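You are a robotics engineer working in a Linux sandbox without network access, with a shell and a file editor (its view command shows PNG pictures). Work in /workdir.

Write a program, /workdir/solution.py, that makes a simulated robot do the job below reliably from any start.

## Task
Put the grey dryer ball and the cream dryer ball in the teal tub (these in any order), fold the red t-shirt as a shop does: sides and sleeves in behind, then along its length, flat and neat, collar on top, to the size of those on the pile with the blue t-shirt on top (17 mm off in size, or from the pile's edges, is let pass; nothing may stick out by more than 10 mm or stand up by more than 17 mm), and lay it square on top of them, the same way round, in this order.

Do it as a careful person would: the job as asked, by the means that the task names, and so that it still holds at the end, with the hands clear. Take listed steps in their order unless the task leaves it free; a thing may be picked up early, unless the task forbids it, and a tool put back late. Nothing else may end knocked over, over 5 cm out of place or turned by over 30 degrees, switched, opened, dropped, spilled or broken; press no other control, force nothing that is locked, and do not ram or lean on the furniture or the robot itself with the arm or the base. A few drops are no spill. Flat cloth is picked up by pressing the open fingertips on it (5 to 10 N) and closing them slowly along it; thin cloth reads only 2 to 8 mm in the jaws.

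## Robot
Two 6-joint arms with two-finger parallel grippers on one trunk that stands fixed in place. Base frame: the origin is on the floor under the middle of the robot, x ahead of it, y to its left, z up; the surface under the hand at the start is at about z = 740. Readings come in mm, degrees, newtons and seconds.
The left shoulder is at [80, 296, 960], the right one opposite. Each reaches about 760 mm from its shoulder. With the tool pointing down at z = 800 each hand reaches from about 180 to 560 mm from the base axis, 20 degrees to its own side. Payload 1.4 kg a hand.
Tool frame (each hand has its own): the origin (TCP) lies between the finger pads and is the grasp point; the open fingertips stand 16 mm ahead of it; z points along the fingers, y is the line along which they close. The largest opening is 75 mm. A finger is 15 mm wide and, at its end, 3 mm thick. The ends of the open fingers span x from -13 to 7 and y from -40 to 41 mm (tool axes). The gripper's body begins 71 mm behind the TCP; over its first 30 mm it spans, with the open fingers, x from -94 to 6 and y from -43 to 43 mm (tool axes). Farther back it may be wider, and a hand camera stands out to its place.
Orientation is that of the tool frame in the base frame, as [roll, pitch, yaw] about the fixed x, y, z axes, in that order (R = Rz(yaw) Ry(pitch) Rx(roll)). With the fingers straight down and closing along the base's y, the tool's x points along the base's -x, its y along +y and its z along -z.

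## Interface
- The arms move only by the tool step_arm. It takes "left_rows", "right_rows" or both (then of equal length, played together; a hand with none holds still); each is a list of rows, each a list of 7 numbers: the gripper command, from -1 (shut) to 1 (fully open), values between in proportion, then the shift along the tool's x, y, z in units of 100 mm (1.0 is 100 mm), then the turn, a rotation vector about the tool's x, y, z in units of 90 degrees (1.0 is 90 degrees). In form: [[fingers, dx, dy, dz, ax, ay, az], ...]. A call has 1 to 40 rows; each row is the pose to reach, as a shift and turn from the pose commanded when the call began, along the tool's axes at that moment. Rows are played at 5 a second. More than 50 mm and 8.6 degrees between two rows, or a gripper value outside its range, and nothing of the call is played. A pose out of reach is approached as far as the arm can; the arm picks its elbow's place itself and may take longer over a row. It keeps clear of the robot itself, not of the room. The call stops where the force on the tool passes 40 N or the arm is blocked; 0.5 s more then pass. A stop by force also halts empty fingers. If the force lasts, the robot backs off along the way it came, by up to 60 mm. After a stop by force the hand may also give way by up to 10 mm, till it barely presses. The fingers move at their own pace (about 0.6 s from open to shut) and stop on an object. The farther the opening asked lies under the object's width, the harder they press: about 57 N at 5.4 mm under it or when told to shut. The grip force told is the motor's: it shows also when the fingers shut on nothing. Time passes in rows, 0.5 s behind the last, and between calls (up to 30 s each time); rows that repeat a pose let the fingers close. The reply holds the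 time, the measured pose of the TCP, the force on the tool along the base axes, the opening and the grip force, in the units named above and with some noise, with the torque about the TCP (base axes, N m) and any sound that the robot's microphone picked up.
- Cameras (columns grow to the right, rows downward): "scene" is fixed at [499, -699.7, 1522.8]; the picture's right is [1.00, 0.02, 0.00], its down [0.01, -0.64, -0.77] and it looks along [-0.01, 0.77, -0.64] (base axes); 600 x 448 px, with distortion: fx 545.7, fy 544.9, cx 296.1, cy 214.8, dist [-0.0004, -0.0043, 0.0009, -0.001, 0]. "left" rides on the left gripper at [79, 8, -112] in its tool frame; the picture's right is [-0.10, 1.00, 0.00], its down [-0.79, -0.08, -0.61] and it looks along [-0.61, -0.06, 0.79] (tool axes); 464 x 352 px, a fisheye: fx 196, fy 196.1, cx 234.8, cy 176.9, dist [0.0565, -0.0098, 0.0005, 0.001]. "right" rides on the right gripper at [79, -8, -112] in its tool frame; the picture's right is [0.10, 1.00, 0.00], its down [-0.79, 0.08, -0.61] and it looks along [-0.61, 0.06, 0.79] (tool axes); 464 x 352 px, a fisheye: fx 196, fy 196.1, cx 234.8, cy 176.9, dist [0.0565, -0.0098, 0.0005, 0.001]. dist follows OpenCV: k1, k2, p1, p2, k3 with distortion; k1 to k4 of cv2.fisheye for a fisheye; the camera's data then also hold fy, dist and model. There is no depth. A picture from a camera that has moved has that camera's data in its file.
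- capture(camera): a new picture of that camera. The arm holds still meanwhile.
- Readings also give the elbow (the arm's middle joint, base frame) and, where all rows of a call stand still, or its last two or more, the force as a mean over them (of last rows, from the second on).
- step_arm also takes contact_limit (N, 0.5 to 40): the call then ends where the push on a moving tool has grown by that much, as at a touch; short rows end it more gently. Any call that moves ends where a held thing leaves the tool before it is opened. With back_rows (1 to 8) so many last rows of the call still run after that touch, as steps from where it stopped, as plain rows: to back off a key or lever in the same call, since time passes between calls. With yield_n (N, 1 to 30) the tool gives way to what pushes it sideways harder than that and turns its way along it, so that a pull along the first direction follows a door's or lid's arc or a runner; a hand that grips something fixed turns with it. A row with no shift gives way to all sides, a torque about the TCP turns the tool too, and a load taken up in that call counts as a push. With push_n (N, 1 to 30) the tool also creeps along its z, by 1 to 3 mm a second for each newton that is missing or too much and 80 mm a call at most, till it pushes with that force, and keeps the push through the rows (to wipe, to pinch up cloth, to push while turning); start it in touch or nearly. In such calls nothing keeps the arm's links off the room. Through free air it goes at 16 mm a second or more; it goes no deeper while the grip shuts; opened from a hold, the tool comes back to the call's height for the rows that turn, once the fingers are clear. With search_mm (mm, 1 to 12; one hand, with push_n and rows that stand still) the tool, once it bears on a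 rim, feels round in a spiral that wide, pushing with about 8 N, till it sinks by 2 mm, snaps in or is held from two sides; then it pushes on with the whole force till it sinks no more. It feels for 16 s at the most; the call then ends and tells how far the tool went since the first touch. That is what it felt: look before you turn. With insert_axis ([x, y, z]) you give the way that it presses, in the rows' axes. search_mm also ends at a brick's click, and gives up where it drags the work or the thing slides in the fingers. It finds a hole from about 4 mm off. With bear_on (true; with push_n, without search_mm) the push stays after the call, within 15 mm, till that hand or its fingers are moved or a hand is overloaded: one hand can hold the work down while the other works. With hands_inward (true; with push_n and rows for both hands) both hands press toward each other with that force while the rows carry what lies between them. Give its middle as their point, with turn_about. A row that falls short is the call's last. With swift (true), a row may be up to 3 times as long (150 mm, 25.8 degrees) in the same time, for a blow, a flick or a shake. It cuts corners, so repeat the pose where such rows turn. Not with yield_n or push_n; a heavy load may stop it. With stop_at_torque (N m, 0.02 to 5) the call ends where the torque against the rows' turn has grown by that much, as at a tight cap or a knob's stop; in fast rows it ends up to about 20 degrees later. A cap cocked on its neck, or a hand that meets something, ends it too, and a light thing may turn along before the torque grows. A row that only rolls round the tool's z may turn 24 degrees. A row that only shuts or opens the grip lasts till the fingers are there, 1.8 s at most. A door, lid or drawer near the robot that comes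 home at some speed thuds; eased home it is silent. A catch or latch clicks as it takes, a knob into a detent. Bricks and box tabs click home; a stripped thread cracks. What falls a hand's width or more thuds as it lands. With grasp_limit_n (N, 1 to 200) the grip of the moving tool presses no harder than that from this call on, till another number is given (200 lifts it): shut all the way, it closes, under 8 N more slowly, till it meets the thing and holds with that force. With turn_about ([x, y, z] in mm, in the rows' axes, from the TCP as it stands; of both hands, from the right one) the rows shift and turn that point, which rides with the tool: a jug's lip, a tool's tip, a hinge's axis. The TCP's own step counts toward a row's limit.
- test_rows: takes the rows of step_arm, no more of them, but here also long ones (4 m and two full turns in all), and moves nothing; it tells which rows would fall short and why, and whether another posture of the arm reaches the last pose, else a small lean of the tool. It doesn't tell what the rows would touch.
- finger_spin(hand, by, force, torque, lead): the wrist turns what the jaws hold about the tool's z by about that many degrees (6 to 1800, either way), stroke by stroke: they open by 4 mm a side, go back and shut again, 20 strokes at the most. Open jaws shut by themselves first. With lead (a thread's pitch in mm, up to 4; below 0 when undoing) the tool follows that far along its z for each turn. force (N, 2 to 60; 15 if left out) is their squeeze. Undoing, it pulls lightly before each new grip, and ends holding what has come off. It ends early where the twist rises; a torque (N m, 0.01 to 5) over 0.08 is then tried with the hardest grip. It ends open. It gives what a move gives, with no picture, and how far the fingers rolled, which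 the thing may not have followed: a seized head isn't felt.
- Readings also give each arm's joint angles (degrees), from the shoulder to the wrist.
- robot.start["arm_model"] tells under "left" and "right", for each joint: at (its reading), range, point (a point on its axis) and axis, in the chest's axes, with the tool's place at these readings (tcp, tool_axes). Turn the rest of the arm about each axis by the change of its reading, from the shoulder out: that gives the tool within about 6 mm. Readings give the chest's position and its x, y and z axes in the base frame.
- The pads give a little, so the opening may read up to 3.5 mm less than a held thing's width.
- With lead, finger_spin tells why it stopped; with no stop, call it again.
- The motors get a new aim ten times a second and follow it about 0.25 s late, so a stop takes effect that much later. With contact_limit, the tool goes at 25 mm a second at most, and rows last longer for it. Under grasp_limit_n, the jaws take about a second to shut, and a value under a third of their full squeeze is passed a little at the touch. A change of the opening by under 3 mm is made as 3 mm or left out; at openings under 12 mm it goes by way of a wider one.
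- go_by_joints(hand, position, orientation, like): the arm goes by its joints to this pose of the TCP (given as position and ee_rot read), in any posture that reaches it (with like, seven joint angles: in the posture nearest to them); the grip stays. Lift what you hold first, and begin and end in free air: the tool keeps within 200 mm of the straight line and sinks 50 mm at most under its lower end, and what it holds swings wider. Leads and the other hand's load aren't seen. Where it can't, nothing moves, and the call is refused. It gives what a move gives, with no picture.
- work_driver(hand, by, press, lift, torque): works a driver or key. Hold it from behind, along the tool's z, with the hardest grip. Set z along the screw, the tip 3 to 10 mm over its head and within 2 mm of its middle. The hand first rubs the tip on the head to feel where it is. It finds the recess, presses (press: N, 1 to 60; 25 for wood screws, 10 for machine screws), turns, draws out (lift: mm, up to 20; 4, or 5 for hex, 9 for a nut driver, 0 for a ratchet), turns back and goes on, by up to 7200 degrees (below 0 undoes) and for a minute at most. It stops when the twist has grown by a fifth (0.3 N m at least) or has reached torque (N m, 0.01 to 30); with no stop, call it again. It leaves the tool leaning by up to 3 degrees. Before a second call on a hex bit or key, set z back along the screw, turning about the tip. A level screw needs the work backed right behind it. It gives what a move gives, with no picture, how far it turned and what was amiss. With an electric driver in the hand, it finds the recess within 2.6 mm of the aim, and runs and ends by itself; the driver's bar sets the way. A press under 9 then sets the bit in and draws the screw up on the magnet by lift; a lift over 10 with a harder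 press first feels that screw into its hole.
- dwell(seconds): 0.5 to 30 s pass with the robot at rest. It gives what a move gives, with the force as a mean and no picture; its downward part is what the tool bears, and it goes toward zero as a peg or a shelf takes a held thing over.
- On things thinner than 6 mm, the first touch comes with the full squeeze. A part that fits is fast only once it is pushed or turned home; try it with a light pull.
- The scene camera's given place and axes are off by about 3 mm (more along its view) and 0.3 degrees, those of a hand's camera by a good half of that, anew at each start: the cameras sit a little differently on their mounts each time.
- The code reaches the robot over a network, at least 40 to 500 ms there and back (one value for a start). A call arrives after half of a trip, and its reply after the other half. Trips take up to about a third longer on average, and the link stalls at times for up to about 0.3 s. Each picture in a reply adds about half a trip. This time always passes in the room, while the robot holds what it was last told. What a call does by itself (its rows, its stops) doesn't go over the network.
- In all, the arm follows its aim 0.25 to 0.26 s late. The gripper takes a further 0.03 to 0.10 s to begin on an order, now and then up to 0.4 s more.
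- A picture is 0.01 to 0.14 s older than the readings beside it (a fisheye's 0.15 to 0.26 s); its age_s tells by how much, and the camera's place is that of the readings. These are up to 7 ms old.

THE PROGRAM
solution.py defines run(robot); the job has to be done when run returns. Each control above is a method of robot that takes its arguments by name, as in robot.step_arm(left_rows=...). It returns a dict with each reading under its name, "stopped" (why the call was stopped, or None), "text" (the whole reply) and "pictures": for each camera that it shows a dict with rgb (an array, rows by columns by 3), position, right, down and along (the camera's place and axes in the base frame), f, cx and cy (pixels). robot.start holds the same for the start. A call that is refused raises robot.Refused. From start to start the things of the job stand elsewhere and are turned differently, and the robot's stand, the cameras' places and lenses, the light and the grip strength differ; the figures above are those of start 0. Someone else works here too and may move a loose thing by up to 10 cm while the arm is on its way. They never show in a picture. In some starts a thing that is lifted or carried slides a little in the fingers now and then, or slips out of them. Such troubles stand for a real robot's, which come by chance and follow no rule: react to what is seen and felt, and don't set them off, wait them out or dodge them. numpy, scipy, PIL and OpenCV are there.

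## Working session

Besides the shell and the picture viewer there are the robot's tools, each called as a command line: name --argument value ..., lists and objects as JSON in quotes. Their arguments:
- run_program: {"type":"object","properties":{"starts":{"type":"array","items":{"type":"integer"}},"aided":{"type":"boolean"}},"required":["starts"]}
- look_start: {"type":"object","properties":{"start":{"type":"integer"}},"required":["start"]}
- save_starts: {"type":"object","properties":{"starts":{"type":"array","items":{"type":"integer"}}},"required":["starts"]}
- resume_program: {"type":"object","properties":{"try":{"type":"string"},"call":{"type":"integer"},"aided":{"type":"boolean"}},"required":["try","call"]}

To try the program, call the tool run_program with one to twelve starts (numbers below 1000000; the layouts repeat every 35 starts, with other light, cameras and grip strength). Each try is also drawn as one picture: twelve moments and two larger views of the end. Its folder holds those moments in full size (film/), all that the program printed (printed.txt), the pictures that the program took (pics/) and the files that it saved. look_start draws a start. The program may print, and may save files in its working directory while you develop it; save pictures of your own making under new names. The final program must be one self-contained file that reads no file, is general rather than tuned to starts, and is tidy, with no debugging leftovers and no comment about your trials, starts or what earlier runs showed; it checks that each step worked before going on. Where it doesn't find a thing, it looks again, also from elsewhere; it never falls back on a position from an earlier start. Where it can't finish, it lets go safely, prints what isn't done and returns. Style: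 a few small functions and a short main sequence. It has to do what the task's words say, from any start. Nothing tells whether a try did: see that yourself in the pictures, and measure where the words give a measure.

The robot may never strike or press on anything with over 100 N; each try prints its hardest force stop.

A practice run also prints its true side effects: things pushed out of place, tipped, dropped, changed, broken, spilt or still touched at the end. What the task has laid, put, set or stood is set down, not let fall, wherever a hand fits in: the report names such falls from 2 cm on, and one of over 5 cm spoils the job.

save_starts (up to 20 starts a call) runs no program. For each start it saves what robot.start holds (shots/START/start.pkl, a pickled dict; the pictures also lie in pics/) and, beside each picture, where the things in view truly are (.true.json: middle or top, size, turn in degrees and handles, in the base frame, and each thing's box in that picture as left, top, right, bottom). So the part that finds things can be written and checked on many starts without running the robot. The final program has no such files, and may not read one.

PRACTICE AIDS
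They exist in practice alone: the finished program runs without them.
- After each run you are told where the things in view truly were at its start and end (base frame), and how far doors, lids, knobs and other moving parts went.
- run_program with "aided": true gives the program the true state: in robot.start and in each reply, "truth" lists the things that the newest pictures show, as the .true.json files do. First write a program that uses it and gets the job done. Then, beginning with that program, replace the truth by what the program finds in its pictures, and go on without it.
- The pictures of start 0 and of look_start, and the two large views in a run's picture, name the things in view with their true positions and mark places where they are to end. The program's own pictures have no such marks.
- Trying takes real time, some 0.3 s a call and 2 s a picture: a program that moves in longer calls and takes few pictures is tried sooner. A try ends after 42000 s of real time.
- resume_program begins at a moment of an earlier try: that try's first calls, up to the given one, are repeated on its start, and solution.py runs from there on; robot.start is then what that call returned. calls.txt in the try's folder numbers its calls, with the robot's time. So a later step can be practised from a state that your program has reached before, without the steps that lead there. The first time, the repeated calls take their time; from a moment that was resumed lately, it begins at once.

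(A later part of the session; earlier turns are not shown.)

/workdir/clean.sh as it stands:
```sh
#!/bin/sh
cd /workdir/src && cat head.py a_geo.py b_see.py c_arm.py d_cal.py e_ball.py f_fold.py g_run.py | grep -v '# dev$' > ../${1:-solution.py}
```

resume_program --try "030_start582" --call 129 --aided true

```text
start 582: the program ran to its end; ended at 356 s after 19 calls; force stops 0; side effects: none; picture: runs/033_start582/film.png
truly, at the start (base frame, mm): grey dryer ball middle [432.0, 159.0, 764.0], turned -87.0 degrees; teal tub top [470.0, 280.0, 744.0], turned -90.0 degrees; cream dryer ball middle [599.0, -388.0, 764.0], turned -55.0 degrees; red t-shirt middle [456.0, -70.0, 742.0], its own corners (two of the hem, then the upper outer ends) [[224.0, -237.0, 742.0], [225.0, 96.0, 742.0], [571.0, 182.0, 743.0], [571.0, -323.0, 743.0]], the middle of its top edge [659.0, -70.0, 742.0], 100% lying open; folded blue t-shirt middle [328.0, -426.0, 771.0], turned -89.0 degrees; folded yellow t-shirt middle [327.0, -423.0, 750.0], turned -92.0 degrees; teal tub middle [470.0, 280.0, 762.0], turned -90.0 degrees
truly, at the end (base frame, mm): grey dryer ball middle [424.0, 281.0, 768.0], turned -41.0 degrees; teal tub top [470.0, 280.0, 744.0], turned -90.0 degrees; cream dryer ball middle [491.0, 281.0, 769.0], turned 39.0 degrees; red t-shirt middle [525.0, -1.0, 752.0], its own corners (two of the hem, then the upper outer ends) [[587.0, 8.0, 749.0], [591.0, -26.0, 750.0], [572.0, 64.0, 754.0], [554.0, -24.0, 748.0]], the middle of its top edge [650.0, 8.0, 742.0], 30% lying open; folded blue t-shirt middle [328.0, -426.0, 771.0], turned -89.0 degrees; folded yellow t-shirt middle [327.0, -423.0, 750.0], turned -92.0 degrees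; teal tub middle [470.0, 280.0, 762.0], turned -90.0 degrees
```

```bash
cd /workdir && ls runs/033_start582; cat runs/033_start582/log.txt; cat runs/033_start582/printed.txt; tail -25 runs/033_start582/calls.txt | cut -c1-250
```

```text
calls.txt
film
film.png
log.txt
p001.pkl
p002.pkl
p003.pkl
p004.pkl
p005.pkl
pics
printed.txt
solution.py
crossed True
== turn [0.0|1395]
[311.5|1400] uncross/play l at [590.   45.6 812.7] err [ 2.6 -4.5 11.2] rot [-0.4 -0.8 -0.3] F [11.6 -5.1 -0.2] w 74.8
[311.5|1400] uncross/play r at [333.9 -45.5 792.7] err [2.1 5.5 3.9] rot [ 0.8 -0.1 -0. ] F [ 2.5  3.9 -2.4] w 74.5
[315.3|1406] travel/play r at [ 271.  -447.3  953.6] err [ 1.   2.7 -6.4] rot [ 1.5 -0.1  0.2] F [ 0.8  0.8 -1.9] w 74.5
  reordered right [-0.7  0.6 -1. ]
[318.8|1414] travel/play l at [400.7  27.2 939.3] err [-2.1 -4.   9.7] rot [-1.1 -1.  -0.5] F [-4.6  5.5 -3.8] w 74.8
  reordered left [-0.8 -2.4  9.7]
  pic 1 left find_shirt turn
  cloth [679.2   8.5 183.7] 1002
TRUTH turn {'centre': [440.0, -1.0, 746.0], 'corners': [[250.0, -96.0, 746.0], [668.0, -71.0, 747.0], [660.0, 94.0, 742.0], [249.0, 77.0, 746.0]], 'top_z': 765.0, 'own_corners': [[654.0, 27.0, 750.0], [660.0, -6.0, 750.0], [329.0, 63.0, 748.0], [337.0, -64.0, 765.0]], 'lies_open': 0.51, 'neck': [244.0, -15.0, 742.0]}
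== length [318.8|1418]
[323.8|1429] travel/play l at [253.4  62.8 811. ] err [2.3 1.4 0. ] rot [ 0.1 -0.   0.3] F [-0.8  2.7  2.1] w 29.9
[330.3|1444] travel/play r at [262.1 -99.8 811.2] err [ 0.9 -1.4  0.2] rot [-0.5 -0.  -0.3] F [-1.1 -1.6  2.3] w 29.9
  pic 2 left pinch length
  local left [-1.  -3.2  0. ] 158 tilt [-1.1 -2.8  0. ] True
  pic 3 right pinch length
  local right [ 3.2 11.1  0. ] 142 tilt [ 1.5 -2.6 -0. ] True
[332.7|1482] pinch/play l at [252.6  53.  750.5] err [ 2.6 -5.1  9.5] rot [-1.6 -0.3 -0.1] F [-2.8  2.5 14.3] w 29.6
[332.7|1482] pinch/play r at [264.1 -85.  745.4] err [-0.3  2.4  4.4] rot [ 0.3  0.3 -0.2] F [-0.5 -3.5 11.8] w 29.9
[334.4|1528] pinch/play l at [277.5  37.3 751. ] err [ 11.1 -10.   10. ] rot [-2.5 -2.  -0.1] F [-4.2  2.5 11.1] w 2.4
[334.4|1528] pinch/play r at [282.1 -74.1 746.3] err [4.9 3.4 5.3] rot [ 1.  -0.6 -0. ] F [-3.3 -2.3  9.5] w 3.1
  held {'left': array([408.2, -68.2]), 'right': array([410.5,  71.2])}
  hem [670.2   7.6 183.2] strip [679.2   8.5 183.7] back 49.50737187367264
  slant left 40 36.0
  slant right 40 36.0
[340.0|1730] carry/play l at [618.4  78.2 771.9] err [-2.4 -3.   1.9] rot [-0.2  0.1 -0.4] F [-8.9  2.9  1.4] w 2.0
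[340.0|1730] carry/play r at [630.2 -71.  771.5] err [-1.5  2.8  1.5] rot [ 0.1 -0.3  0.6] F [-9.  -2.2  1.6] w 2.7
[341.9|1774] roll_over/play l at [620.4  82.4 825.9] err [-0.3  1.2 -4.1] rot [ 0.1  0.2 -0.2] F [ 7.3 -2.3  0.1] w 45.6
[341.9|1774] roll_over/play r at [630.  -75.7 825.8] err [-1.7 -1.8 -4.2] rot [-0.2  0.5  0.3] F [11.7  4.7 -0.4] w 45.9
[345.5|1781] travel/play l at [272.7 449.6 960.3] err [ 2.7 -0.4  0.3] rot [-0.  -0.1  0.1] F [3.8 1.6 1. ] w 45.6
[350.8|1795] travel/play r at [490.8 -43.7 918.6] err [ 4.9  1.7 -1.4] rot [ 0.4 -0.5 -0.1] F [5.5 3.3 0.7] w 74.8
  pic 4 right measure_packet length
  packet [421.   -8.8   5.3] [225.7 189.3] tips [ -2.1 238.5 -97.   96.4]
TRUTH length {'centre': [525.0, -1.0, 752.0], 'corners': [[433.0, -99.0, 744.0], [654.0, -76.0, 745.0], [634.0, 91.0, 763.0], [419.0, 79.0, 750.0]], 'top_z': 775.0, 'own_corners': [[587.0, 8.0, 749.0], [591.0, -26.0, 750.0], [572.0, 64.0, 754.0], [554.0, -24.0, 748.0]], 'lies_open': 0.3, 'neck': [650.0, 8.0, 742.0]}
[355.9|1809] travel/play r at [ 270.2 -450.3  960.8] err [ 0.2 -0.3  0.8] rot [-0.   0.2  0.1] F [ 3.5 -1.1  1.6] w 74.8
  pic 5 scene report length
TRUTH length {'centre': [525.0, -1.0, 752.0], 'corners': [[433.0, -99.0, 744.0], [654.0, -76.0, 745.0], [634.0, 91.0, 763.0], [419.0, 79.0, 750.0]], 'top_z': 775.0, 'own_corners': [[587.0, 8.0, 749.0], [591.0, -26.0, 750.0], [572.0, 64.0, 754.0], [554.0, -24.0, 748.0]], 'lies_open': 0.3, 'neck': [650.0, 8.0, 742.0]}
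124 284.0 s step_arm
125 289.9 s step_arm
126 293.6 s step_arm
127 296.7 s step_arm
128 303.9 s step_arm
129 309.8 s step_arm
130 311.5 s step_arm
131 315.3 s step_arm
132 316.1 s go_by_joints
133 318.8 s step_arm
134 319.8 s go_by_joints
135 319.9 s capture
136 323.8 s step_arm
137 330.3 s step_arm
138 330.4 s capture
139 330.6 s capture
140 332.7 s step_arm
141 334.4 s step_arm
142 340.0 s step_arm
143 341.9 s step_arm
144 345.5 s step_arm
145 350.8 s step_arm
146 350.9 s capture
147 355.9 s step_arm
148 356.0 s capture
```

View /workdir/runs/033_start582/film.png

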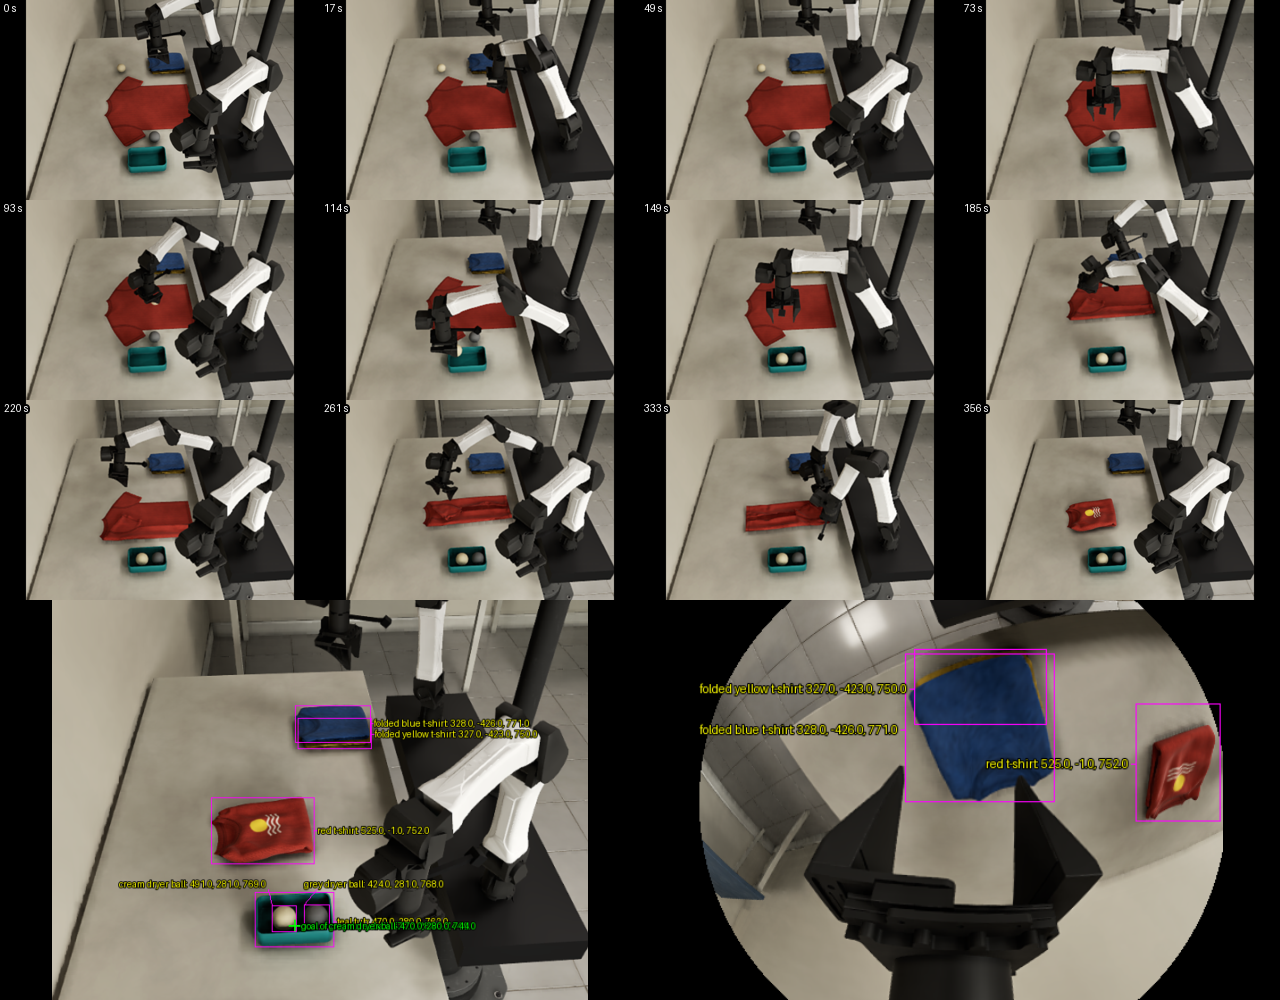

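```bash
cd /workdir && ./clean.sh && cmp solution.py old/clean_031.py && cmp solution.py runs/031_start620/solution.py && wc -l solution.py && grep -n -i -E "open\(|pickle|truth|# dev|log\(|stage\(|start [0-9]" solution.py; python -m pyflakes solution.py 2>/dev/null
```

```text
1283 solution.py
309:        ratio = np.log((a + 0.06) / (b + 0.06))
```

```bash
cd /workdir && sed -n 1,420p old/clean_031.py
```

```text
"""Put two dryer balls in the tub, fold the red t-shirt as a shop does, and lay it square on the pile.

Lengths are in mm and angles in degrees. A frame is (x, y, yaw) of a thing on the table; a shirt's frame
lies at the middle of its hem and points to its collar.
"""
from contextlib import suppress

import cv2
import numpy as np
from scipy.optimize import least_squares
from scipy.spatial import cKDTree
from scipy.spatial.transform import Rotation

SIDE = {"left": 1, "right": -1}
HAND = {1: "left", -1: "right"}
TABLE = 740.0
TRUNK = 156.0                            # x of the front of the trunk's plate, which stands out over the table
UP = np.array([0.0, 0.0, 1.0])
TIP = np.array([-3.0, 0.0, 16.0])        # middle of the fingertips in the tool frame
WRIST = np.array([44.0, 0.0, 166.3])     # the TCP seen from the wrist, in tool axes
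CAMERA = np.array([90.0, 0.0, -138.0])   # a hand's camera seen from the fingertips, in tool axes
BALL = 25.5                              # radius of a dryer ball


class Trouble(Exception):
    """A step cannot be finished."""


# ---------------------------------------------------------------- geometry

def turn(axis, degrees):
    c, s = np.cos(np.radians(degrees)), np.sin(np.radians(degrees))
    return np.array({"x": [[1, 0, 0], [0, c, -s], [0, s, c]],
                     "y": [[c, 0, s], [0, 1, 0], [-s, 0, c]],
                     "z": [[c, -s, 0], [s, c, 0], [0, 0, 1]]}[axis])


def rotvec(v):
    return Rotation.from_rotvec(v, degrees=True).as_matrix()


def angles(R):
    return Rotation.from_matrix(R).as_rotvec(degrees=True)


def unit(v):
    return v / (np.linalg.norm(v, axis=-1, keepdims=True) + 1e-9)


def heading(degrees):
    return turn("z", degrees)[:, 0]


def point(xy, z):
    xy = np.asarray(xy, float)[..., :2]
    return np.concatenate([xy, np.full(xy.shape[:-1] + (1,), z)], -1)


def place(frame, uw, z=TABLE):
    """Base coordinates of points given along and across a frame (x, y, yaw) on the table."""
    return point(np.asarray(uw, float) @ turn("z", frame[2])[:2, :2].T + frame[:2], z)


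def local(frame, xy):
    """The inverse of place."""
    return (np.asarray(xy, float)[..., :2] - frame[:2]) @ turn("z", frame[2])[:2, :2]


def shifted(frame, u=0.0, w=0.0, yaw=0.0):
    return np.array([*place(frame, [u, w])[:2], frame[2] + yaw])


def gap(p, frame, size):
    """How far points lie outside an oblong; below zero inside it."""
    beyond = abs(local(frame, p)) - np.array(size) / 2
    return np.linalg.norm(np.maximum(beyond, 0), axis=-1) + np.minimum(beyond.max(-1), 0)


def attitude(yaw=0.0, lean=0.0, toward=None):
    """Fingers down with the camera behind as seen along yaw, then leant to point toward a bearing."""
    toward = yaw if toward is None else toward
    return turn("z", toward) @ turn("y", -lean) @ turn("z", yaw - toward) @ np.diag([-1.0, 1.0, -1.0])


def bearing(hand, p):
    """The direction of a point as seen from a hand's shoulder."""
    return np.degrees(np.arctan2(p[1] - 300 * SIDE[hand], p[0] - 60))


def radius(hand, p):
    """The level distance of a point from a hand's shoulder."""
    return np.hypot(p[0] - 60, p[1] - 300 * SIDE[hand])


def chain(hand, q):
    """Fingertip place and attitude at these joint angles, and a point on and the direction of each joint's axis."""
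    base = np.array([60.0, 300 * SIDE[hand], 960.0])
    R1 = turn("z", q[0])
    R2 = R1 @ turn("y", q[1])
    R3 = R2 @ turn("y", q[2] - 90)
    R4 = R3 @ turn("y", q[3])
    R = R4 @ turn("z", q[4]) @ turn("y", 90) @ turn("z", q[5])
    shoulder = base + R1 @ [20, 0, 0]
    elbow = shoulder + R2 @ [0, 0, 264]
    fore = elbow + R3 @ [245, 0, 60]
    wrist = fore + R4 @ [74, 0, 0]
    return (wrist + R @ (WRIST + TIP), R, np.array([base, shoulder, elbow, fore, wrist, wrist]),
            np.array([UP, R1[:, 1], R1[:, 1], R1[:, 1], R4[:, 2], R[:, 2]]))


def solve(hand, tip, R):
    """The joint angles for a fingertip pose."""
    d = np.asarray(tip, float) - R @ (WRIST + TIP) - [60, 300 * SIDE[hand], 960]
    pan = np.degrees(np.arctan2(d[1], d[0]))
    M = turn("z", -pan) @ R
    dip = np.arctan2(-M[2, 2], M[0, 2])
    a, b = np.hypot(d[0], d[1]) - 20 - 74 * np.cos(dip), d[2] + 74 * np.sin(dip)
    bend = np.arccos(np.clip((a * a + b * b - 264 ** 2 - 252.24 ** 2) / (2 * 264 * 252.24), -1, 1))
    lift = np.degrees(np.arctan2(a, b) - np.arctan2(252.24 * np.sin(bend), 264 + 252.24 * np.cos(bend)))
    elbow = np.degrees(bend) + 13.76
    back = np.array([-np.sin(dip), 0, -np.cos(dip)])
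    return np.array([pan, lift, elbow, np.degrees(dip) - lift - elbow + 90, np.degrees(np.arcsin(M[1, 2])),
                     np.degrees(np.arctan2(-M[:, 1] @ back, M[:, 0] @ back))])


def between(a, b, t):
    """The pose part of the way from one (place, attitude) to another."""
    return a[0] + (b[0] - a[0]) * t, a[1] @ rotvec(angles(a[1].T @ b[1]) * t)


def glide(start, tip=None, R=None, opening=None, step=40.0):
    """Even steps (fingertip place, attitude, opening) from one state of a hand to another."""
    end = (start[0] if tip is None else np.asarray(tip, float), start[1] if R is None else R,
           start[2] if opening is None else opening)
    way, turning = np.linalg.norm(end[0] - start[0]), np.linalg.norm(angles(start[1].T @ end[1]))
    n = int(max(way / step, turning / 7.5, (way + 0.28 * turning) / 47)) + 1
    return [(*between(start, end, t), start[2] + (end[2] - start[2]) * t) for t in np.arange(1, n + 1) / n]


def swing(hand, start, tip, R, opening=None):
    """Like glide, but with the joints turning evenly."""
    q0, q1 = solve(hand, *start[:2]), solve(hand, tip, R)
    n = int(max(abs(q1 - q0).max() / 6, np.linalg.norm(tip - start[0]) / 40)) + 1
    return [(*chain(hand, q0 + (q1 - q0) * t)[:2], start[2] if opening is None else opening) for t in np.arange(1, n + 1) / n]


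# ---------------------------------------------------------------- pictures

# Outlines of a finger and of the gripper's body in a hand's picture, in pixels from the fingertip.
FINGER = np.array([[6, -6], [-6, -6], [-54, 40], [-92, 86], [-70, 125], [16, 125]])
PALM = np.array([[-118, 88], [118, 88], [118, 150], [70, 220], [-70, 220], [-118, 150]])


def project(picture, points):
    """The pixels at which a picture shows points."""
    x, y, z = np.moveaxis((np.asarray(points, float) - picture["position"]) @ picture["axes"].T, -1, 0)
    k = picture["dist"]
    if picture["model"] == "fisheye":
        r = np.hypot(x, y) + 1e-9
        t = np.arctan2(r, z)
        s = t * (1 + t * t * (k[0] + t * t * (k[1] + t * t * (k[2] + t * t * k[3])))) / r
        u, v = x * s, y * s
    else:
        x, y = x / z, y / z
        r2 = x * x + y * y
        s = 1 + r2 * (k[0] + r2 * (k[1] + r2 * k[4]))
        u = x * s + 2 * k[2] * x * y + k[3] * (r2 + 2 * x * x)
        v = y * s + 2 * k[3] * x * y + k[2] * (r2 + 2 * y * y)
    return np.stack([picture["cx"] + picture["f"] * u, picture["cy"] + picture["fy"] * v], -1)


def sample(picture, points):
    """The colours at a two-dimensional array of points; black outside the picture."""
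    return cv2.remap(picture["rgb"], project(picture, points).astype(np.float32), None, cv2.INTER_LINEAR)


def lattice(centre, reach, step, z):
    ticks = np.arange(-reach, reach + step / 2, step)
    return point(np.stack(np.meshgrid(centre[0] + ticks, centre[1] + ticks, indexing="ij"), -1), z)


def develop(raw):
    """A picture with its colours scaled so that the bare table is white."""
    picture = dict(raw, position=np.array(raw["position"], float),
                   axes=np.array([raw["right"], raw["down"], raw["along"]], float),
                   rgb=cv2.GaussianBlur(raw["rgb"].astype(np.float32), (0, 0), 0.6))
    seen = sample(picture, lattice((520, 0), 600, 12, TABLE)[25:75]).reshape(-1, 3)
    pale = seen[(seen.min(1) > 0.5 * seen.max(1)) & (seen.max(1) > 50) & (seen.max(1) < 250)]
    white = np.median(pale[pale.sum(1) >= np.percentile(pale.sum(1), 30)], 0) if len(pale) > 20 else np.full(3, 170)
    picture["rgb"] /= white.astype(np.float32)
    return picture


def hide_gripper(picture, tip, R, width, with_ball):
    """Paint a hand's own fingers, and a ball between them, black in its camera's picture."""
    scale = picture["f"] / 196
    middle, left, right = project(picture, [tip + R[:, 1] * width * s / 2 for s in (0, -1, 1)])
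    shapes = [left + FINGER * scale, right + FINGER * [-scale, scale], middle + PALM * scale]
    for shape in shapes:
        cv2.fillPoly(picture["rgb"], [shape.astype(np.int32)], 0)
    if with_ball:
        cv2.circle(picture["rgb"], tuple(int(v) for v in project(picture, tip - R[:, 2] * 9)), int(46 * scale), 0, -1)


def tint(rgb, name):
    """Above zero where the colour is the named one; "pale" is grey, cream or white."""
    r, g, b = np.moveaxis(rgb, -1, 0)

    def over(x, y):
        return (x - y) / (x + y + 0.06)

    if name == "red":
        return np.minimum(over(r, g) - 0.27, 0.45 - over(g, b))
    if name == "blue":
        return np.minimum(over(b, r) - 0.25, over(b, g) - 0.11)
    if name == "teal":
        return np.minimum(over(g, r) - 0.25, 0.11 - over(b, g))
    if name == "yellow":
        return np.minimum(over(g, b) - 0.3, 0.3 - over(r, g))
    return np.minimum.reduce([0.15 - abs(over(r, g)), 0.22 - abs(over(g, b)), g - 0.05])


def border(picture, colour, centre, reach, z, dark=0.17):
    """Points (x, y) and outward normals on the border of a coloured thing at height z, where nothing dark hides it."""
    step = max(1.0, reach / 220)
    grid = lattice(centre, reach, step, z)
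    rgb = sample(picture, grid)
    mask = (tint(rgb, colour) > 0).astype(np.uint8)
    loops = [c for c in cv2.findContours(mask, cv2.RETR_EXTERNAL, cv2.CHAIN_APPROX_NONE)[0]
             if cv2.contourArea(c) * step ** 2 > 600]
    if not loops:
        return np.zeros((0, 4))
    cells = np.vstack(loops)[:, 0, ::-1]
    filled = cv2.GaussianBlur(cv2.drawContours(mask * 0, loops, -1, 1, -1).astype(np.float32), (0, 0), 2.5 / step)
    normals = -unit(np.stack(np.gradient(filled), -1)[tuple(cells.T)])
    beyond = np.round(cells + normals * 6 / step).astype(int)
    clear = ((beyond >= 0) & (beyond < len(grid))).all(1)
    clear[clear] = rgb[tuple(beyond[clear].T)].max(1) > dark
    return np.hstack([grid[tuple(cells.T)][:, :2] + normals * step / 2, normals])[clear]


def rim(polygon):
    """Points and outward normals along a clockwise polygon."""
    sides = [(a, b, int(np.linalg.norm(b - a) / 2) + 1) for a, b in zip(polygon, np.roll(polygon, -1, 0))]
    return np.array([[*(a + (b - a) * (i + 0.5) / n), *unit(np.array([a[1] - b[1], b[0] - a[0]]))]
                     for a, b, n in sides for i in range(n)])


def oblong(length, width):
    return rim(np.array([[-1, -1], [-1, 1], [1, 1], [1, -1]]) * [length / 2, width / 2])


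def mirrored(left, right):
    """The rim of a shape given by its two halves, each as if it lay on the left."""
    return rim(np.vstack([left, right[::-1] * [1, -1]]))


def local_border(frame, edge):
    return np.hstack([local(frame, edge), local([0, 0, frame[2]], edge[:, 2:])])


def pair(edge, model, frame, gate):
    """Which border points lie near a model's rim, and the rim points that they belong to."""
    weights = [1, 1, gate * 0.7, gate * 0.7]
    distance, nearest = cKDTree(model * weights).query(local_border(frame, edge) * weights)
    return distance < gate, model[nearest[distance < gate]]


def fit(edge, model, frame, gates=(60, 40, 25, 14, 8), stiff=0.01):
    """The frame at which a model's rim lies best on a border, and how many of its millimetres are then borne out."""
    frame = np.array(frame, float)
    if len(edge) < 15:
        return frame, 0
    for gate in gates:
        near, partners = pair(edge, model, frame, gate)
        if near.sum() < 15:
            return frame, 0
        start = frame

        def misfit(f):
            gaps = ((local(f, edge[near]) - partners[:, :2]) * partners[:, 2:]).sum(1)
            return np.r_[gaps, (f - start) * [0.3, 0.3, 0.3 + stiff * len(gaps)]]

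        frame = least_squares(misfit, frame, loss="soft_l1", f_scale=gate / 6, max_nfev=6).x
    return frame, 2 * len(np.unique(partners, axis=0))


def best_fit(edge, model, near):
    """Like fit, but also begun from the middle of the border, turned in several ways."""
    if len(edge) < 40:
        return near, 0
    middle, offset = np.percentile(edge[:, :2], [5, 95], axis=0).mean(0), (model.min(0) + model.max(0))[:2] / -2
    starts = [near] + [shifted([*middle, near[2] + yaw], *offset) for yaw in (0, 45, 90, -45)]
    return max((fit(edge, model, start) for start in starts), key=lambda f: f[1])


def roundness(picture, centres, margin):
    """From 0 to 1: how well a dryer ball at each of the centres explains the picture."""
    along = centres - picture["position"]
    across = unit(np.cross(along, [1.0, 0.01, 0.0]))
    size = BALL / np.sqrt(1 - BALL ** 2 / (along ** 2).sum(1))[:, None, None]
    phase = np.radians(np.arange(0, 360, 15))[:, None]

    def ring(scale, ahead=0.0):
        spokes = np.cos(phase + ahead) * across[:, None] + np.sin(phase + ahead) * np.cross(unit(along), across)[:, None]
        return sample(picture, centres[:, None] + spokes * size * scale)

    def contrast(a, b):
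        ratio = np.log((a + 0.06) / (b + 0.06))
        return ((ratio - 0.7 * ratio.mean(-1, keepdims=True)) ** 2).sum(-1)

    outer = ring(1 + margin)
    radial, sideways = contrast(ring(1 - margin), outer), contrast(ring(1, -margin), ring(1, margin))
    filled = (tint(np.hstack([ring(0.35), ring(0.7)]), "pale") > 0).mean(1)
    return filled * ((outer.max(-1) > 0.02) * (radial - sideways) / (radial + sideways + 0.001)).mean(1)


def find_ball(picture, centre, reach, admit, least=0.58):
    """The centre of a dryer ball within reach of a place and where admit allows it, or None."""
    def scores(centre, reach, step, margin):
        grid = lattice(centre, reach, step, TABLE + BALL)
        centres = grid[(tint(sample(picture, grid), "pale") > 0) & (abs(grid[..., 0] - 500) < 310) & admit(grid)]
        parts = [roundness(picture, centres[i:i + 8000], margin) for i in range(0, len(centres), 8000)]
        return centres, np.concatenate(parts + [[]])

    centres, coarse = scores(centre, reach, 5, 0.18)
    ball = None
    for _ in range(6):
        if not len(centres):
            break
        p, best = centres[coarse.argmax()], coarse.max()
        others = np.linalg.norm(centres - p, axis=1) > 25
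        centres, coarse = centres[others], coarse[others]
        for finer in ((6, 1.5, 0.12), (1.5, 0.5, 0.08)):
            near, fine = scores(p, *finer)
            p, best = near[fine.argmax()], max(best, fine.max())
        if best > least:
            ball, least = p, best
    return ball


def find_shape(picture, colour, model, z, near, reach):
    """The frame of a thing of this colour and rim within reach of a frame, or None."""
    frame, support = best_fit(border(picture, colour, near, reach, z), model, near)
    return frame if support > 0.55 * len(model) else None


def find_packet(picture, frame, z):
    """The folded shirt's frame (at the middle of its fold, pointing to the open end) and its size; or None."""
    edge = border(picture, "red", place(frame, [110, 0]), 260, z, dark=0.03)
    if len(edge) < 200:
        return None
    v = np.array([*np.percentile(edge[:, :2], [5, 95], axis=0).mean(0), frame[2], 220, 188])
    for scale in (20, 4):
        v = least_squares(lambda v: gap(edge, v[:3], v[3:]), v, loss="soft_l1", f_scale=scale, max_nfev=30).x
    frame = shifted(v[:3], -v[3] / 2)
    across = local_border(frame, edge)[:, 3]
    return (frame, v[3:]) if min((across > 0.8).sum(), (across < -0.8).sum()) > 25 else None


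# ---------------------------------------------------------------- arms

STIFFNESS = np.array([80, 80, 80, 10, 10, 10.0])    # of the joints, N m per radian
FRICTION = np.array([0.1, 0.5, 0.33, 0.3, 0, 0.3])  # degrees by which each joint trails its order
PARK = {hand: (np.array([270.0, 450 * side, 960]), attitude(25 * side)) for hand, side in SIDE.items()}


def sag(q):
    """Degrees by which the hand's weight bends the joints unseen."""
    return np.array([0, 0, 0, 0.8 * np.cos(np.radians(q[1] + q[2] + q[3] - 90)), 0, 0])


class Arm:
    """One arm's readings and its calibration: joint offsets, a shift, and its camera's shift and turn."""

    def __init__(self, hand, reply):
        self.hand, self.fix, self.slack, self.opening = hand, np.zeros(15), np.zeros(6), 75.0
        self.read(reply)
        self.settle()
        self.astray = False

    def read(self, reply):
        R = Rotation.from_euler("xyz", reply[self.hand + "_ee_rot"], degrees=True).as_matrix()
        self.reading = np.array(reply[self.hand + "_position"]) + R @ TIP, R
        self.q, self.width = solve(self.hand, *self.reading), reply[self.hand + "_width"]
        self.joints = list(reply[self.hand + "_joint angles"])

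    def settle(self):
        """Take the place where the arm stands as its order and aim."""
        self.order, self.aim = chain(self.hand, self.q + FRICTION * self.slack)[:2], self.pose(self.q, self.fix)

    def pose(self, q, fix):
        """Where the fingertips truly are at these joint readings."""
        tip, R = chain(self.hand, q + fix[:6] + sag(q))[:2]
        return tip + fix[6:9], R

    def tip(self):
        return self.pose(self.q, self.fix)[0]

    def motors(self, tip, R):
        """The inverse of pose."""
        q = solve(self.hand, tip - self.fix[6:9], R) - self.fix[:6]
        return q - sag(q)

    def leeway(self, tip, R):
        """Degrees to the nearest end of a joint's safe range; below zero beyond it."""
        q = self.motors(tip, R)
        return min(q[2] - 35, 172 - q[2], 85 - abs(q[3]), 85 - abs(q[4]), 115 - abs(q[5]))

    def reaches(self, tip, R, spare=0):
        return self.leeway(tip, R) >= spare

    def clears_trunk(self, tip, R):
        """Whether the camera stays off the trunk's plate while the fingertips press down."""
        tip, R = chain(self.hand, self.motors(tip - 20 * UP, R))[:2]
        x, _, z = tip + R @ CAMERA
        return np.hypot(max(x - TRUNK, 0), max(z - 855, 0)) > 34

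    def reaching(self, p, yaw=None, toward=None, least=0, spare=4):
        """The most upright attitude in which the fingertips reach a point, leant by least where the trunk allows."""
```

run_program --starts '[630,631,632,633,634,635,636,637,638,639,640,641]'

```text
start 630: the program ran to its end; ended at 394 s after 180 calls; force stops 0; side effects: none; picture: runs/034_start630/film.png
truly, at the start (base frame, mm): grey dryer ball middle [389.0, 312.0, 764.0], turned -107.0 degrees; teal tub top [520.0, 430.0, 744.0], turned -90.0 degrees; cream dryer ball middle [704.0, -203.0, 764.0], turned -145.0 degrees; red t-shirt middle [506.0, 80.0, 742.0], its own corners (two of the hem, then the upper outer ends) [[274.0, -87.0, 742.0], [275.0, 246.0, 742.0], [621.0, 332.0, 743.0], [621.0, -173.0, 743.0]], the middle of its top edge [709.0, 80.0, 742.0], 100% lying open; folded blue t-shirt middle [383.0, -317.0, 771.0], turned -87.0 degrees; folded yellow t-shirt middle [383.0, -313.0, 750.0], turned -89.0 degrees; teal tub middle [520.0, 430.0, 762.0], turned -90.0 degrees
truly, at the end (base frame, mm): grey dryer ball middle [475.0, 431.0, 768.0], turned -109.0 degrees; teal tub top [520.0, 430.0, 744.0], turned -90.0 degrees; cream dryer ball middle [560.0, 432.0, 769.0], turned -82.0 degrees; red t-shirt middle [379.0, -317.0, 793.0], its own corners (two of the hem, then the upper outer ends) [[455.0, -286.0, 791.0], [455.0, -320.0, 791.0], [413.0, -283.0, 793.0], [437.0, -359.0, 797.0]], the middle of its top edge [495.0, -320.0, 783.0], 29% lying open; folded blue t-shirt middle [383.0, -317.0, 771.0], turned -87.0 degrees; folded yellow t-shirt middle [383.0, -313.0, 750.0], turned -89.0 degrees; teal tub middle [520.0, 430.0, 762.0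], turned -90.0 degrees

start 631: the program ran to its end; ended at 415 s after 180 calls; force stops 0; side effects: none; picture: runs/034_start631/film.png
truly, at the start (base frame, mm): grey dryer ball middle [312.0, 242.0, 764.0], turned -113.0 degrees; teal tub top [420.0, 380.0, 744.0], turned -90.0 degrees; cream dryer ball middle [564.0, -354.0, 764.0], turned 56.0 degrees; red t-shirt middle [406.0, 30.0, 742.0], its own corners (two of the hem, then the upper outer ends) [[174.0, -137.0, 742.0], [175.0, 196.0, 742.0], [521.0, 282.0, 743.0], [521.0, -223.0, 743.0]], the middle of its top edge [609.0, 30.0, 742.0], 100% lying open; folded blue t-shirt middle [288.0, -333.0, 771.0], turned -89.0 degrees; folded yellow t-shirt middle [286.0, -330.0, 750.0], turned -91.0 degrees; teal tub middle [420.0, 380.0, 762.0], turned -90.0 degrees
truly, at the end (base frame, mm): grey dryer ball middle [382.0, 380.0, 768.0], turned -103.0 degrees; teal tub top [420.0, 380.0, 744.0], turned -90.0 degrees; cream dryer ball middle [468.0, 378.0, 768.0], turned 141.0 degrees; red t-shirt middle [283.0, -333.0, 794.0], its own corners (two of the hem, then the upper outer ends) [[347.0, -316.0, 791.0], [354.0, -339.0, 790.0], [339.0, -283.0, 792.0], [335.0, -393.0, 798.0]], the middle of its top edge [405.0, -338.0, 781.0], 28% lying open; folded blue t-shirt middle [288.0, -333.0, 771.0], turned -89.0 degrees; folded yellow t-shirt middle [286.0, -330.0, 750.0], turned -91.0 degrees; teal tub middle [420.0, 380.0, 762.0], turned -90.0 degrees

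start 632: the program ran to its end; ended at 437 s after 181 calls; force stops 0; side effects: none; picture: runs/034_start632/film.png
truly, at the start (base frame, mm): grey dryer ball middle [357.0, 220.0, 764.0], turned -102.0 degrees; teal tub top [420.0, 330.0, 744.0], turned -90.0 degrees; cream dryer ball middle [499.0, -374.0, 764.0], turned -101.0 degrees; red t-shirt middle [406.0, -20.0, 742.0], its own corners (two of the hem, then the upper outer ends) [[174.0, -187.0, 742.0], [175.0, 146.0, 742.0], [521.0, 232.0, 743.0], [521.0, -273.0, 743.0]], the middle of its top edge [609.0, -20.0, 742.0], 100% lying open; folded blue t-shirt middle [286.0, -370.0, 771.0], turned -90.0 degrees; folded yellow t-shirt middle [285.0, -367.0, 750.0], turned -92.0 degrees; teal tub middle [420.0, 330.0, 762.0], turned -90.0 degrees
truly, at the end (base frame, mm): grey dryer ball middle [465.0, 331.0, 768.0], turned -61.0 degrees; cream dryer ball middle [372.0, 331.0, 768.0], turned -12.0 degrees; red t-shirt middle [284.0, -368.0, 794.0], its own corners (two of the hem, then the upper outer ends) [[356.0, -337.0, 792.0], [360.0, -381.0, 791.0], [335.0, -317.0, 799.0], [297.0, -389.0, 792.0]], the middle of its top edge [404.0, -375.0, 781.0], 27% lying open; folded blue t-shirt middle [286.0, -370.0, 771.0], turned -90.0 degrees; folded yellow t-shirt middle [285.0, -367.0, 750.0], turned -92.0 degrees; teal tub middle [420.0, 330.0, 762.0], turned -90.0 degrees

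start 633: the program ran to its end; ended at 474 s after 180 calls; force stops 0; side effects: none; picture: runs/034_start633/film.png
truly, at the start (base frame, mm): grey dryer ball middle [413.0, 252.0, 764.0], turned -108.0 degrees; teal tub top [520.0, 380.0, 744.0], turned -90.0 degrees; cream dryer ball middle [617.0, -267.0, 764.0], turned -96.0 degrees; red t-shirt middle [506.0, 30.0, 742.0], its own corners (two of the hem, then the upper outer ends) [[275.0, -137.0, 742.0], [275.0, 196.0, 742.0], [621.0, 282.0, 743.0], [621.0, -222.0, 743.0]], the middle of its top edge [709.0, 30.0, 742.0], 100% lying open; folded blue t-shirt middle [386.0, -367.0, 771.0], turned -87.0 degrees; folded yellow t-shirt middle [385.0, -362.0, 750.0], turned -89.0 degrees; teal tub middle [520.0, 380.0, 762.0], turned -90.0 degrees
truly, at the end (base frame, mm): grey dryer ball middle [473.0, 381.0, 768.0], turned -101.0 degrees; teal tub top [520.0, 380.0, 744.0], turned -90.0 degrees; cream dryer ball middle [557.0, 383.0, 769.0], turned -7.0 degrees; red t-shirt middle [379.0, -366.0, 793.0], its own corners (two of the hem, then the upper outer ends) [[451.0, -335.0, 791.0], [455.0, -372.0, 790.0], [443.0, -317.0, 794.0], [426.0, -423.0, 795.0]], the middle of its top edge [499.0, -363.0, 783.0], 29% lying open; folded blue t-shirt middle [385.0, -367.0, 771.0], turned -87.0 degrees; folded yellow t-shirt middle [385.0, -362.0, 750.0], turned -89.0 degrees; teal tub middle [520.0, 380.0, 762.0], turned -90.0 degrees

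start 634: the program ran to its end; ended at 423 s after 189 calls; force stops 0; side effects: none; picture: runs/034_start634/film.png
truly, at the start (base frame, mm): grey dryer ball middle [224.0, 248.0, 764.0], turned -76.0 degrees; teal tub top [420.0, 380.0, 744.0], turned -90.0 degrees; cream dryer ball middle [461.0, -359.0, 764.0], turned -99.0 degrees; red t-shirt middle [406.0, 30.0, 742.0], its own corners (two of the hem, then the upper outer ends) [[175.0, -137.0, 742.0], [175.0, 196.0, 742.0], [521.0, 282.0, 743.0], [521.0, -222.0, 743.0]], the middle of its top edge [609.0, 30.0, 742.0], 100% lying open; folded blue t-shirt middle [279.0, -367.0, 771.0], turned -88.0 degrees; folded yellow t-shirt middle [278.0, -363.0, 750.0], turned -91.0 degrees; teal tub middle [420.0, 380.0, 762.0], turned -90.0 degrees
truly, at the end (base frame, mm): grey dryer ball middle [370.0, 379.0, 769.0], turned -63.0 degrees; teal tub top [420.0, 380.0, 744.0], turned -90.0 degrees; cream dryer ball middle [470.0, 383.0, 768.0], turned -12.0 degrees; red t-shirt middle [280.0, -363.0, 793.0], its own corners (two of the hem, then the upper outer ends) [[354.0, -348.0, 795.0], [354.0, -380.0, 790.0], [288.0, -359.0, 790.0], [339.0, -394.0, 800.0]], the middle of its top edge [397.0, -354.0, 780.0], 28% lying open; folded blue t-shirt middle [279.0, -367.0, 771.0], turned -88.0 degrees; folded yellow t-shirt middle [278.0, -363.0, 750.0], turned -91.0 degrees; teal tub middle [420.0, 380.0, 762.0], turned -90.0 degrees

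start 635: the program ran to its end; ended at 451 s after 180 calls; force stops 0; side effects: none; picture: runs/034_start635/film.png
truly, at the start (base frame, mm): grey dryer ball middle [385.0, 298.0, 764.0], turned -102.0 degrees; teal tub top [420.0, 430.0, 744.0], turned -90.0 degrees; cream dryer ball middle [494.0, -268.0, 764.0], turned -87.0 degrees; red t-shirt middle [406.0, 80.0, 742.0], its own corners (two of the hem, then the upper outer ends) [[174.0, -87.0, 742.0], [175.0, 246.0, 742.0], [521.0, 332.0, 743.0], [521.0, -173.0, 743.0]], the middle of its top edge [609.0, 80.0, 742.0], 100% lying open; folded blue t-shirt middle [287.0, -266.0, 771.0], turned -87.0 degrees; folded yellow t-shirt middle [287.0, -261.0, 750.0], turned -89.0 degrees; teal tub middle [420.0, 430.0, 762.0], turned -90.0 degrees
truly, at the end (base frame, mm): grey dryer ball middle [372.0, 430.0, 768.0], turned -102.0 degrees; teal tub top [420.0, 430.0, 744.0], turned -90.0 degrees; cream dryer ball middle [467.0, 429.0, 768.0], turned -13.0 degrees; red t-shirt middle [285.0, -263.0, 793.0], its own corners (two of the hem, then the upper outer ends) [[354.0, -236.0, 792.0], [357.0, -271.0, 791.0], [296.0, -268.0, 787.0], [351.0, -306.0, 800.0]], the middle of its top edge [403.0, -258.0, 782.0], 28% lying open; teal tub middle [420.0, 430.0, 762.0], turned -90.0 degrees; folded blue t-shirt middle [287.0, -266.0, 771.0], turned -87.0 degrees; folded yellow t-shirt middle [287.0, -261.0, 750.0], turned -89.0 degrees

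start 636: the program ran to its end; ended at 410 s after 180 calls; force stops 0; side effects: none; picture: runs/034_start636/film.png
truly, at the start (base frame, mm): grey dryer ball middle [321.0, 271.0, 764.0], turned -123.0 degrees; teal tub top [470.0, 380.0, 744.0], turned -90.0 degrees; cream dryer ball middle [573.0, -299.0, 764.0], turned 51.0 degrees; red t-shirt middle [456.0, 30.0, 742.0], its own corners (two of the hem, then the upper outer ends) [[225.0, -137.0, 742.0], [225.0, 196.0, 742.0], [571.0, 282.0, 743.0], [571.0, -222.0, 743.0]], the middle of its top edge [659.0, 30.0, 742.0], 100% lying open; folded blue t-shirt middle [336.0, -343.0, 771.0], turned -86.0 degrees; folded yellow t-shirt middle [337.0, -338.0, 750.0], turned -89.0 degrees; teal tub middle [470.0, 380.0, 762.0], turned -90.0 degrees
truly, at the end (base frame, mm): grey dryer ball middle [517.0, 380.0, 768.0], turned -117.0 degrees; teal tub top [470.0, 380.0, 744.0], turned -90.0 degrees; cream dryer ball middle [425.0, 378.0, 768.0], turned 127.0 degrees; red t-shirt middle [327.0, -344.0, 793.0], its own corners (two of the hem, then the upper outer ends) [[388.0, -330.0, 793.0], [397.0, -345.0, 790.0], [376.0, -298.0, 791.0], [384.0, -391.0, 796.0]], the middle of its top edge [452.0, -342.0, 783.0], 28% lying open; folded blue t-shirt middle [336.0, -343.0, 771.0], turned -86.0 degrees; folded yellow t-shirt middle [337.0, -338.0, 750.0], turned -89.0 degrees; teal tub middle [470.0, 380.0, 762.0], turned -90.0 degrees

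start 637: the program ran to its end; ended at 413 s after 180 calls; force stops 0; side effects: none; picture: runs/034_start637/film.png
truly, at the start (base frame, mm): grey dryer ball middle [384.0, 302.0, 764.0], turned -61.0 degrees; teal tub top [470.0, 430.0, 744.0], turned -90.0 degrees; cream dryer ball middle [579.0, -287.0, 764.0], turned 124.0 degrees; red t-shirt middle [456.0, 80.0, 742.0], its own corners (two of the hem, then the upper outer ends) [[224.0, -87.0, 742.0], [225.0, 246.0, 742.0], [571.0, 332.0, 743.0], [571.0, -173.0, 743.0]], the middle of its top edge [659.0, 80.0, 742.0], 100% lying open; folded blue t-shirt middle [334.0, -280.0, 771.0], turned -91.0 degrees; folded yellow t-shirt middle [333.0, -278.0, 750.0], turned -93.0 degrees; teal tub middle [470.0, 430.0, 762.0], turned -90.0 degrees
truly, at the end (base frame, mm): grey dryer ball middle [512.0, 431.0, 768.0], turned -59.0 degrees; teal tub top [470.0, 430.0, 744.0], turned -90.0 degrees; cream dryer ball middle [426.0, 430.0, 768.0], turned -157.0 degrees; red t-shirt middle [330.0, -281.0, 794.0], its own corners (two of the hem, then the upper outer ends) [[400.0, -261.0, 790.0], [397.0, -297.0, 790.0], [394.0, -233.0, 792.0], [374.0, -338.0, 796.0]], the middle of its top edge [449.0, -285.0, 782.0], 28% lying open; folded blue t-shirt middle [334.0, -280.0, 771.0], turned -91.0 degrees; folded yellow t-shirt middle [333.0, -278.0, 750.0], turned -93.0 degrees; teal tub middle [470.0, 430.0, 762.0], turned -90.0 degrees

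start 638: the program ran to its end; ended at 462 s after 186 calls; force stops 0; side effects: none; picture: runs/034_start638/film.png
truly, at the start (base frame, mm): grey dryer ball middle [370.0, 246.0, 764.0], turned -102.0 degrees; teal tub top [420.0, 380.0, 744.0], turned -90.0 degrees; cream dryer ball middle [502.0, -294.0, 764.0], turned -56.0 degrees; red t-shirt middle [406.0, 30.0, 742.0], its own corners (two of the hem, then the upper outer ends) [[174.0, -137.0, 742.0], [175.0, 196.0, 742.0], [521.0, 282.0, 743.0], [521.0, -223.0, 743.0]], the middle of its top edge [609.0, 30.0, 742.0], 100% lying open; folded blue t-shirt middle [279.0, -341.0, 771.0], turned -89.0 degrees; folded yellow t-shirt middle [277.0, -338.0, 750.0], turned -92.0 degrees; teal tub middle [420.0, 380.0, 762.0], turned -90.0 degrees
truly, at the end (base frame, mm): grey dryer ball middle [454.0, 382.0, 768.0], turned -93.0 degrees; teal tub top [420.0, 380.0, 744.0], turned -90.0 degrees; cream dryer ball middle [376.0, 382.0, 768.0], turned 24.0 degrees; red t-shirt middle [278.0, -339.0, 792.0], its own corners (two of the hem, then the upper outer ends) [[345.0, -308.0, 791.0], [346.0, -348.0, 789.0], [331.0, -294.0, 792.0], [334.0, -388.0, 796.0]], the middle of its top edge [398.0, -333.0, 777.0], 28% lying open; folded blue t-shirt middle [279.0, -341.0, 771.0], turned -89.0 degrees; folded yellow t-shirt middle [277.0, -338.0, 750.0], turned -92.0 degrees; teal tub middle [420.0, 380.0, 762.0], turned -90.0 degrees

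start 639: the program ran to its end; ended at 409 s after 180 calls; force stops 0; side effects: none; picture: runs/034_start639/film.png
truly, at the start (base frame, mm): grey dryer ball middle [416.0, 258.0, 764.0], turned -88.0 degrees; teal tub top [470.0, 380.0, 744.0], turned -90.0 degrees; cream dryer ball middle [620.0, -266.0, 764.0], turned -116.0 degrees; red t-shirt middle [456.0, 30.0, 742.0], its own corners (two of the hem, then the upper outer ends) [[225.0, -137.0, 742.0], [225.0, 196.0, 742.0], [571.0, 282.0, 743.0], [571.0, -222.0, 743.0]], the middle of its top edge [659.0, 30.0, 742.0], 100% lying open; folded blue t-shirt middle [338.0, -333.0, 771.0], turned -89.0 degrees; folded yellow t-shirt middle [336.0, -330.0, 750.0], turned -91.0 degrees; teal tub middle [470.0, 380.0, 762.0], turned -90.0 degrees
truly, at the end (base frame, mm): grey dryer ball middle [521.0, 381.0, 768.0], turned -33.0 degrees; teal tub top [470.0, 380.0, 744.0], turned -90.0 degrees; cream dryer ball middle [429.0, 382.0, 769.0], turned -24.0 degrees; red t-shirt middle [338.0, -334.0, 794.0], its own corners (two of the hem, then the upper outer ends) [[409.0, -320.0, 788.0], [410.0, -347.0, 791.0], [399.0, -284.0, 792.0], [383.0, -388.0, 795.0]], the middle of its top edge [455.0, -336.0, 780.0], 27% lying open; folded blue t-shirt middle [338.0, -333.0, 771.0], turned -89.0 degrees; folded yellow t-shirt middle [336.0, -330.0, 750.0], turned -91.0 degrees; teal tub middle [470.0, 380.0, 762.0], turned -90.0 degrees

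start 640: the program ran to its end; ended at 469 s after 194 calls; force stops 0; side effects: none; picture: runs/034_start640/film.png
truly, at the start (base frame, mm): grey dryer ball middle [291.0, 190.0, 764.0], turned -70.0 degrees; teal tub top [470.0, 330.0, 744.0], turned -90.0 degrees; cream dryer ball middle [651.0, -343.0, 764.0], turned -11.0 degrees; red t-shirt middle [456.0, -20.0, 742.0], its own corners (two of the hem, then the upper outer ends) [[224.0, -187.0, 742.0], [225.0, 146.0, 742.0], [571.0, 232.0, 743.0], [571.0, -273.0, 743.0]], the middle of its top edge [659.0, -20.0, 742.0], 100% lying open; folded blue t-shirt middle [335.0, -366.0, 771.0], turned -86.0 degrees; folded yellow t-shirt middle [336.0, -360.0, 750.0], turned -88.0 degrees; teal tub middle [470.0, 330.0, 762.0], turned -90.0 degrees
truly, at the end (base frame, mm): grey dryer ball middle [520.0, 332.0, 768.0], turned -45.0 degrees; teal tub top [470.0, 330.0, 744.0], turned -90.0 degrees; cream dryer ball middle [427.0, 334.0, 769.0], turned 85.0 degrees; red t-shirt middle [331.0, -368.0, 793.0], its own corners (two of the hem, then the upper outer ends) [[404.0, -348.0, 788.0], [409.0, -380.0, 791.0], [378.0, -316.0, 800.0], [391.0, -403.0, 791.0]], the middle of its top edge [451.0, -370.0, 783.0], 28% lying open; folded blue t-shirt middle [335.0, -365.0, 771.0], turned -86.0 degrees; folded yellow t-shirt middle [336.0, -360.0, 750.0], turned -88.0 degrees; teal tub middle [470.0, 330.0, 762.0], turned -90.0 degrees

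start 641: the program ran to its end; ended at 405 s after 179 calls; force stops 0; side effects: none; picture: runs/034_start641/film.png
truly, at the start (base frame, mm): grey dryer ball middle [289.0, 163.0, 764.0], turned -82.0 degrees; teal tub top [420.0, 280.0, 744.0], turned -90.0 degrees; cream dryer ball middle [520.0, -376.0, 764.0], turned 58.0 degrees; red t-shirt middle [406.0, -70.0, 742.0], its own corners (two of the hem, then the upper outer ends) [[174.0, -237.0, 742.0], [175.0, 96.0, 742.0], [521.0, 182.0, 743.0], [521.0, -323.0, 743.0]], the middle of its top edge [609.0, -70.0, 742.0], 100% lying open; teal tub middle [420.0, 280.0, 762.0], turned -90.0 degrees; folded blue t-shirt middle [280.0, -444.0, 771.0], turned -88.0 degrees; folded yellow t-shirt middle [279.0, -440.0, 750.0], turned -90.0 degrees
truly, at the end (base frame, mm): grey dryer ball middle [468.0, 280.0, 768.0], turned -56.0 degrees; teal tub top [420.0, 280.0, 744.0], turned -90.0 degrees; cream dryer ball middle [369.0, 281.0, 769.0], turned 146.0 degrees; red t-shirt middle [278.0, -445.0, 794.0], its own corners (two of the hem, then the upper outer ends) [[344.0, -429.0, 791.0], [346.0, -464.0, 790.0], [333.0, -390.0, 801.0], [273.0, -430.0, 797.0]], the middle of its top edge [399.0, -449.0, 780.0], 28% lying open; folded blue t-shirt middle [280.0, -444.0, 771.0], turned -88.0 degrees; folded yellow t-shirt middle [279.0, -440.0, 750.0], turned -90.0 degrees; teal tub middle [420.0, 280.0, 762.0], turned -90.0 degrees
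```

save_starts --starts '[630,631,632,633,634,635,636,637,638,639,640,641]'

```text
shots/630: start.pkl, pics/000_scene.true.json, pics/000_right.true.json, pics/000_left.true.json
shots/631: start.pkl, pics/000_scene.true.json, pics/000_right.true.json, pics/000_left.true.json
shots/632: start.pkl, pics/000_scene.true.json, pics/000_right.true.json, pics/000_left.true.json
shots/633: start.pkl, pics/000_scene.true.json, pics/000_right.true.json, pics/000_left.true.json
shots/634: start.pkl, pics/000_scene.true.json, pics/000_right.true.json, pics/000_left.true.json
shots/635: start.pkl, pics/000_scene.true.json, pics/000_right.true.json, pics/000_left.true.json
shots/636: start.pkl, pics/000_scene.true.json, pics/000_right.true.json, pics/000_left.true.json
shots/637: start.pkl, pics/000_scene.true.json, pics/000_right.true.json, pics/000_left.true.json
shots/638: start.pkl, pics/000_scene.true.json, pics/000_right.true.json, pics/000_left.true.json
shots/639: start.pkl, pics/000_scene.true.json, pics/000_right.true.json, pics/000_left.true.json
shots/640: start.pkl, pics/000_scene.true.json, pics/000_right.true.json, pics/000_left.true.json
shots/641: start.pkl, pics/000_scene.true.json, pics/000_right.true.json, pics/000_left.true.json
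```

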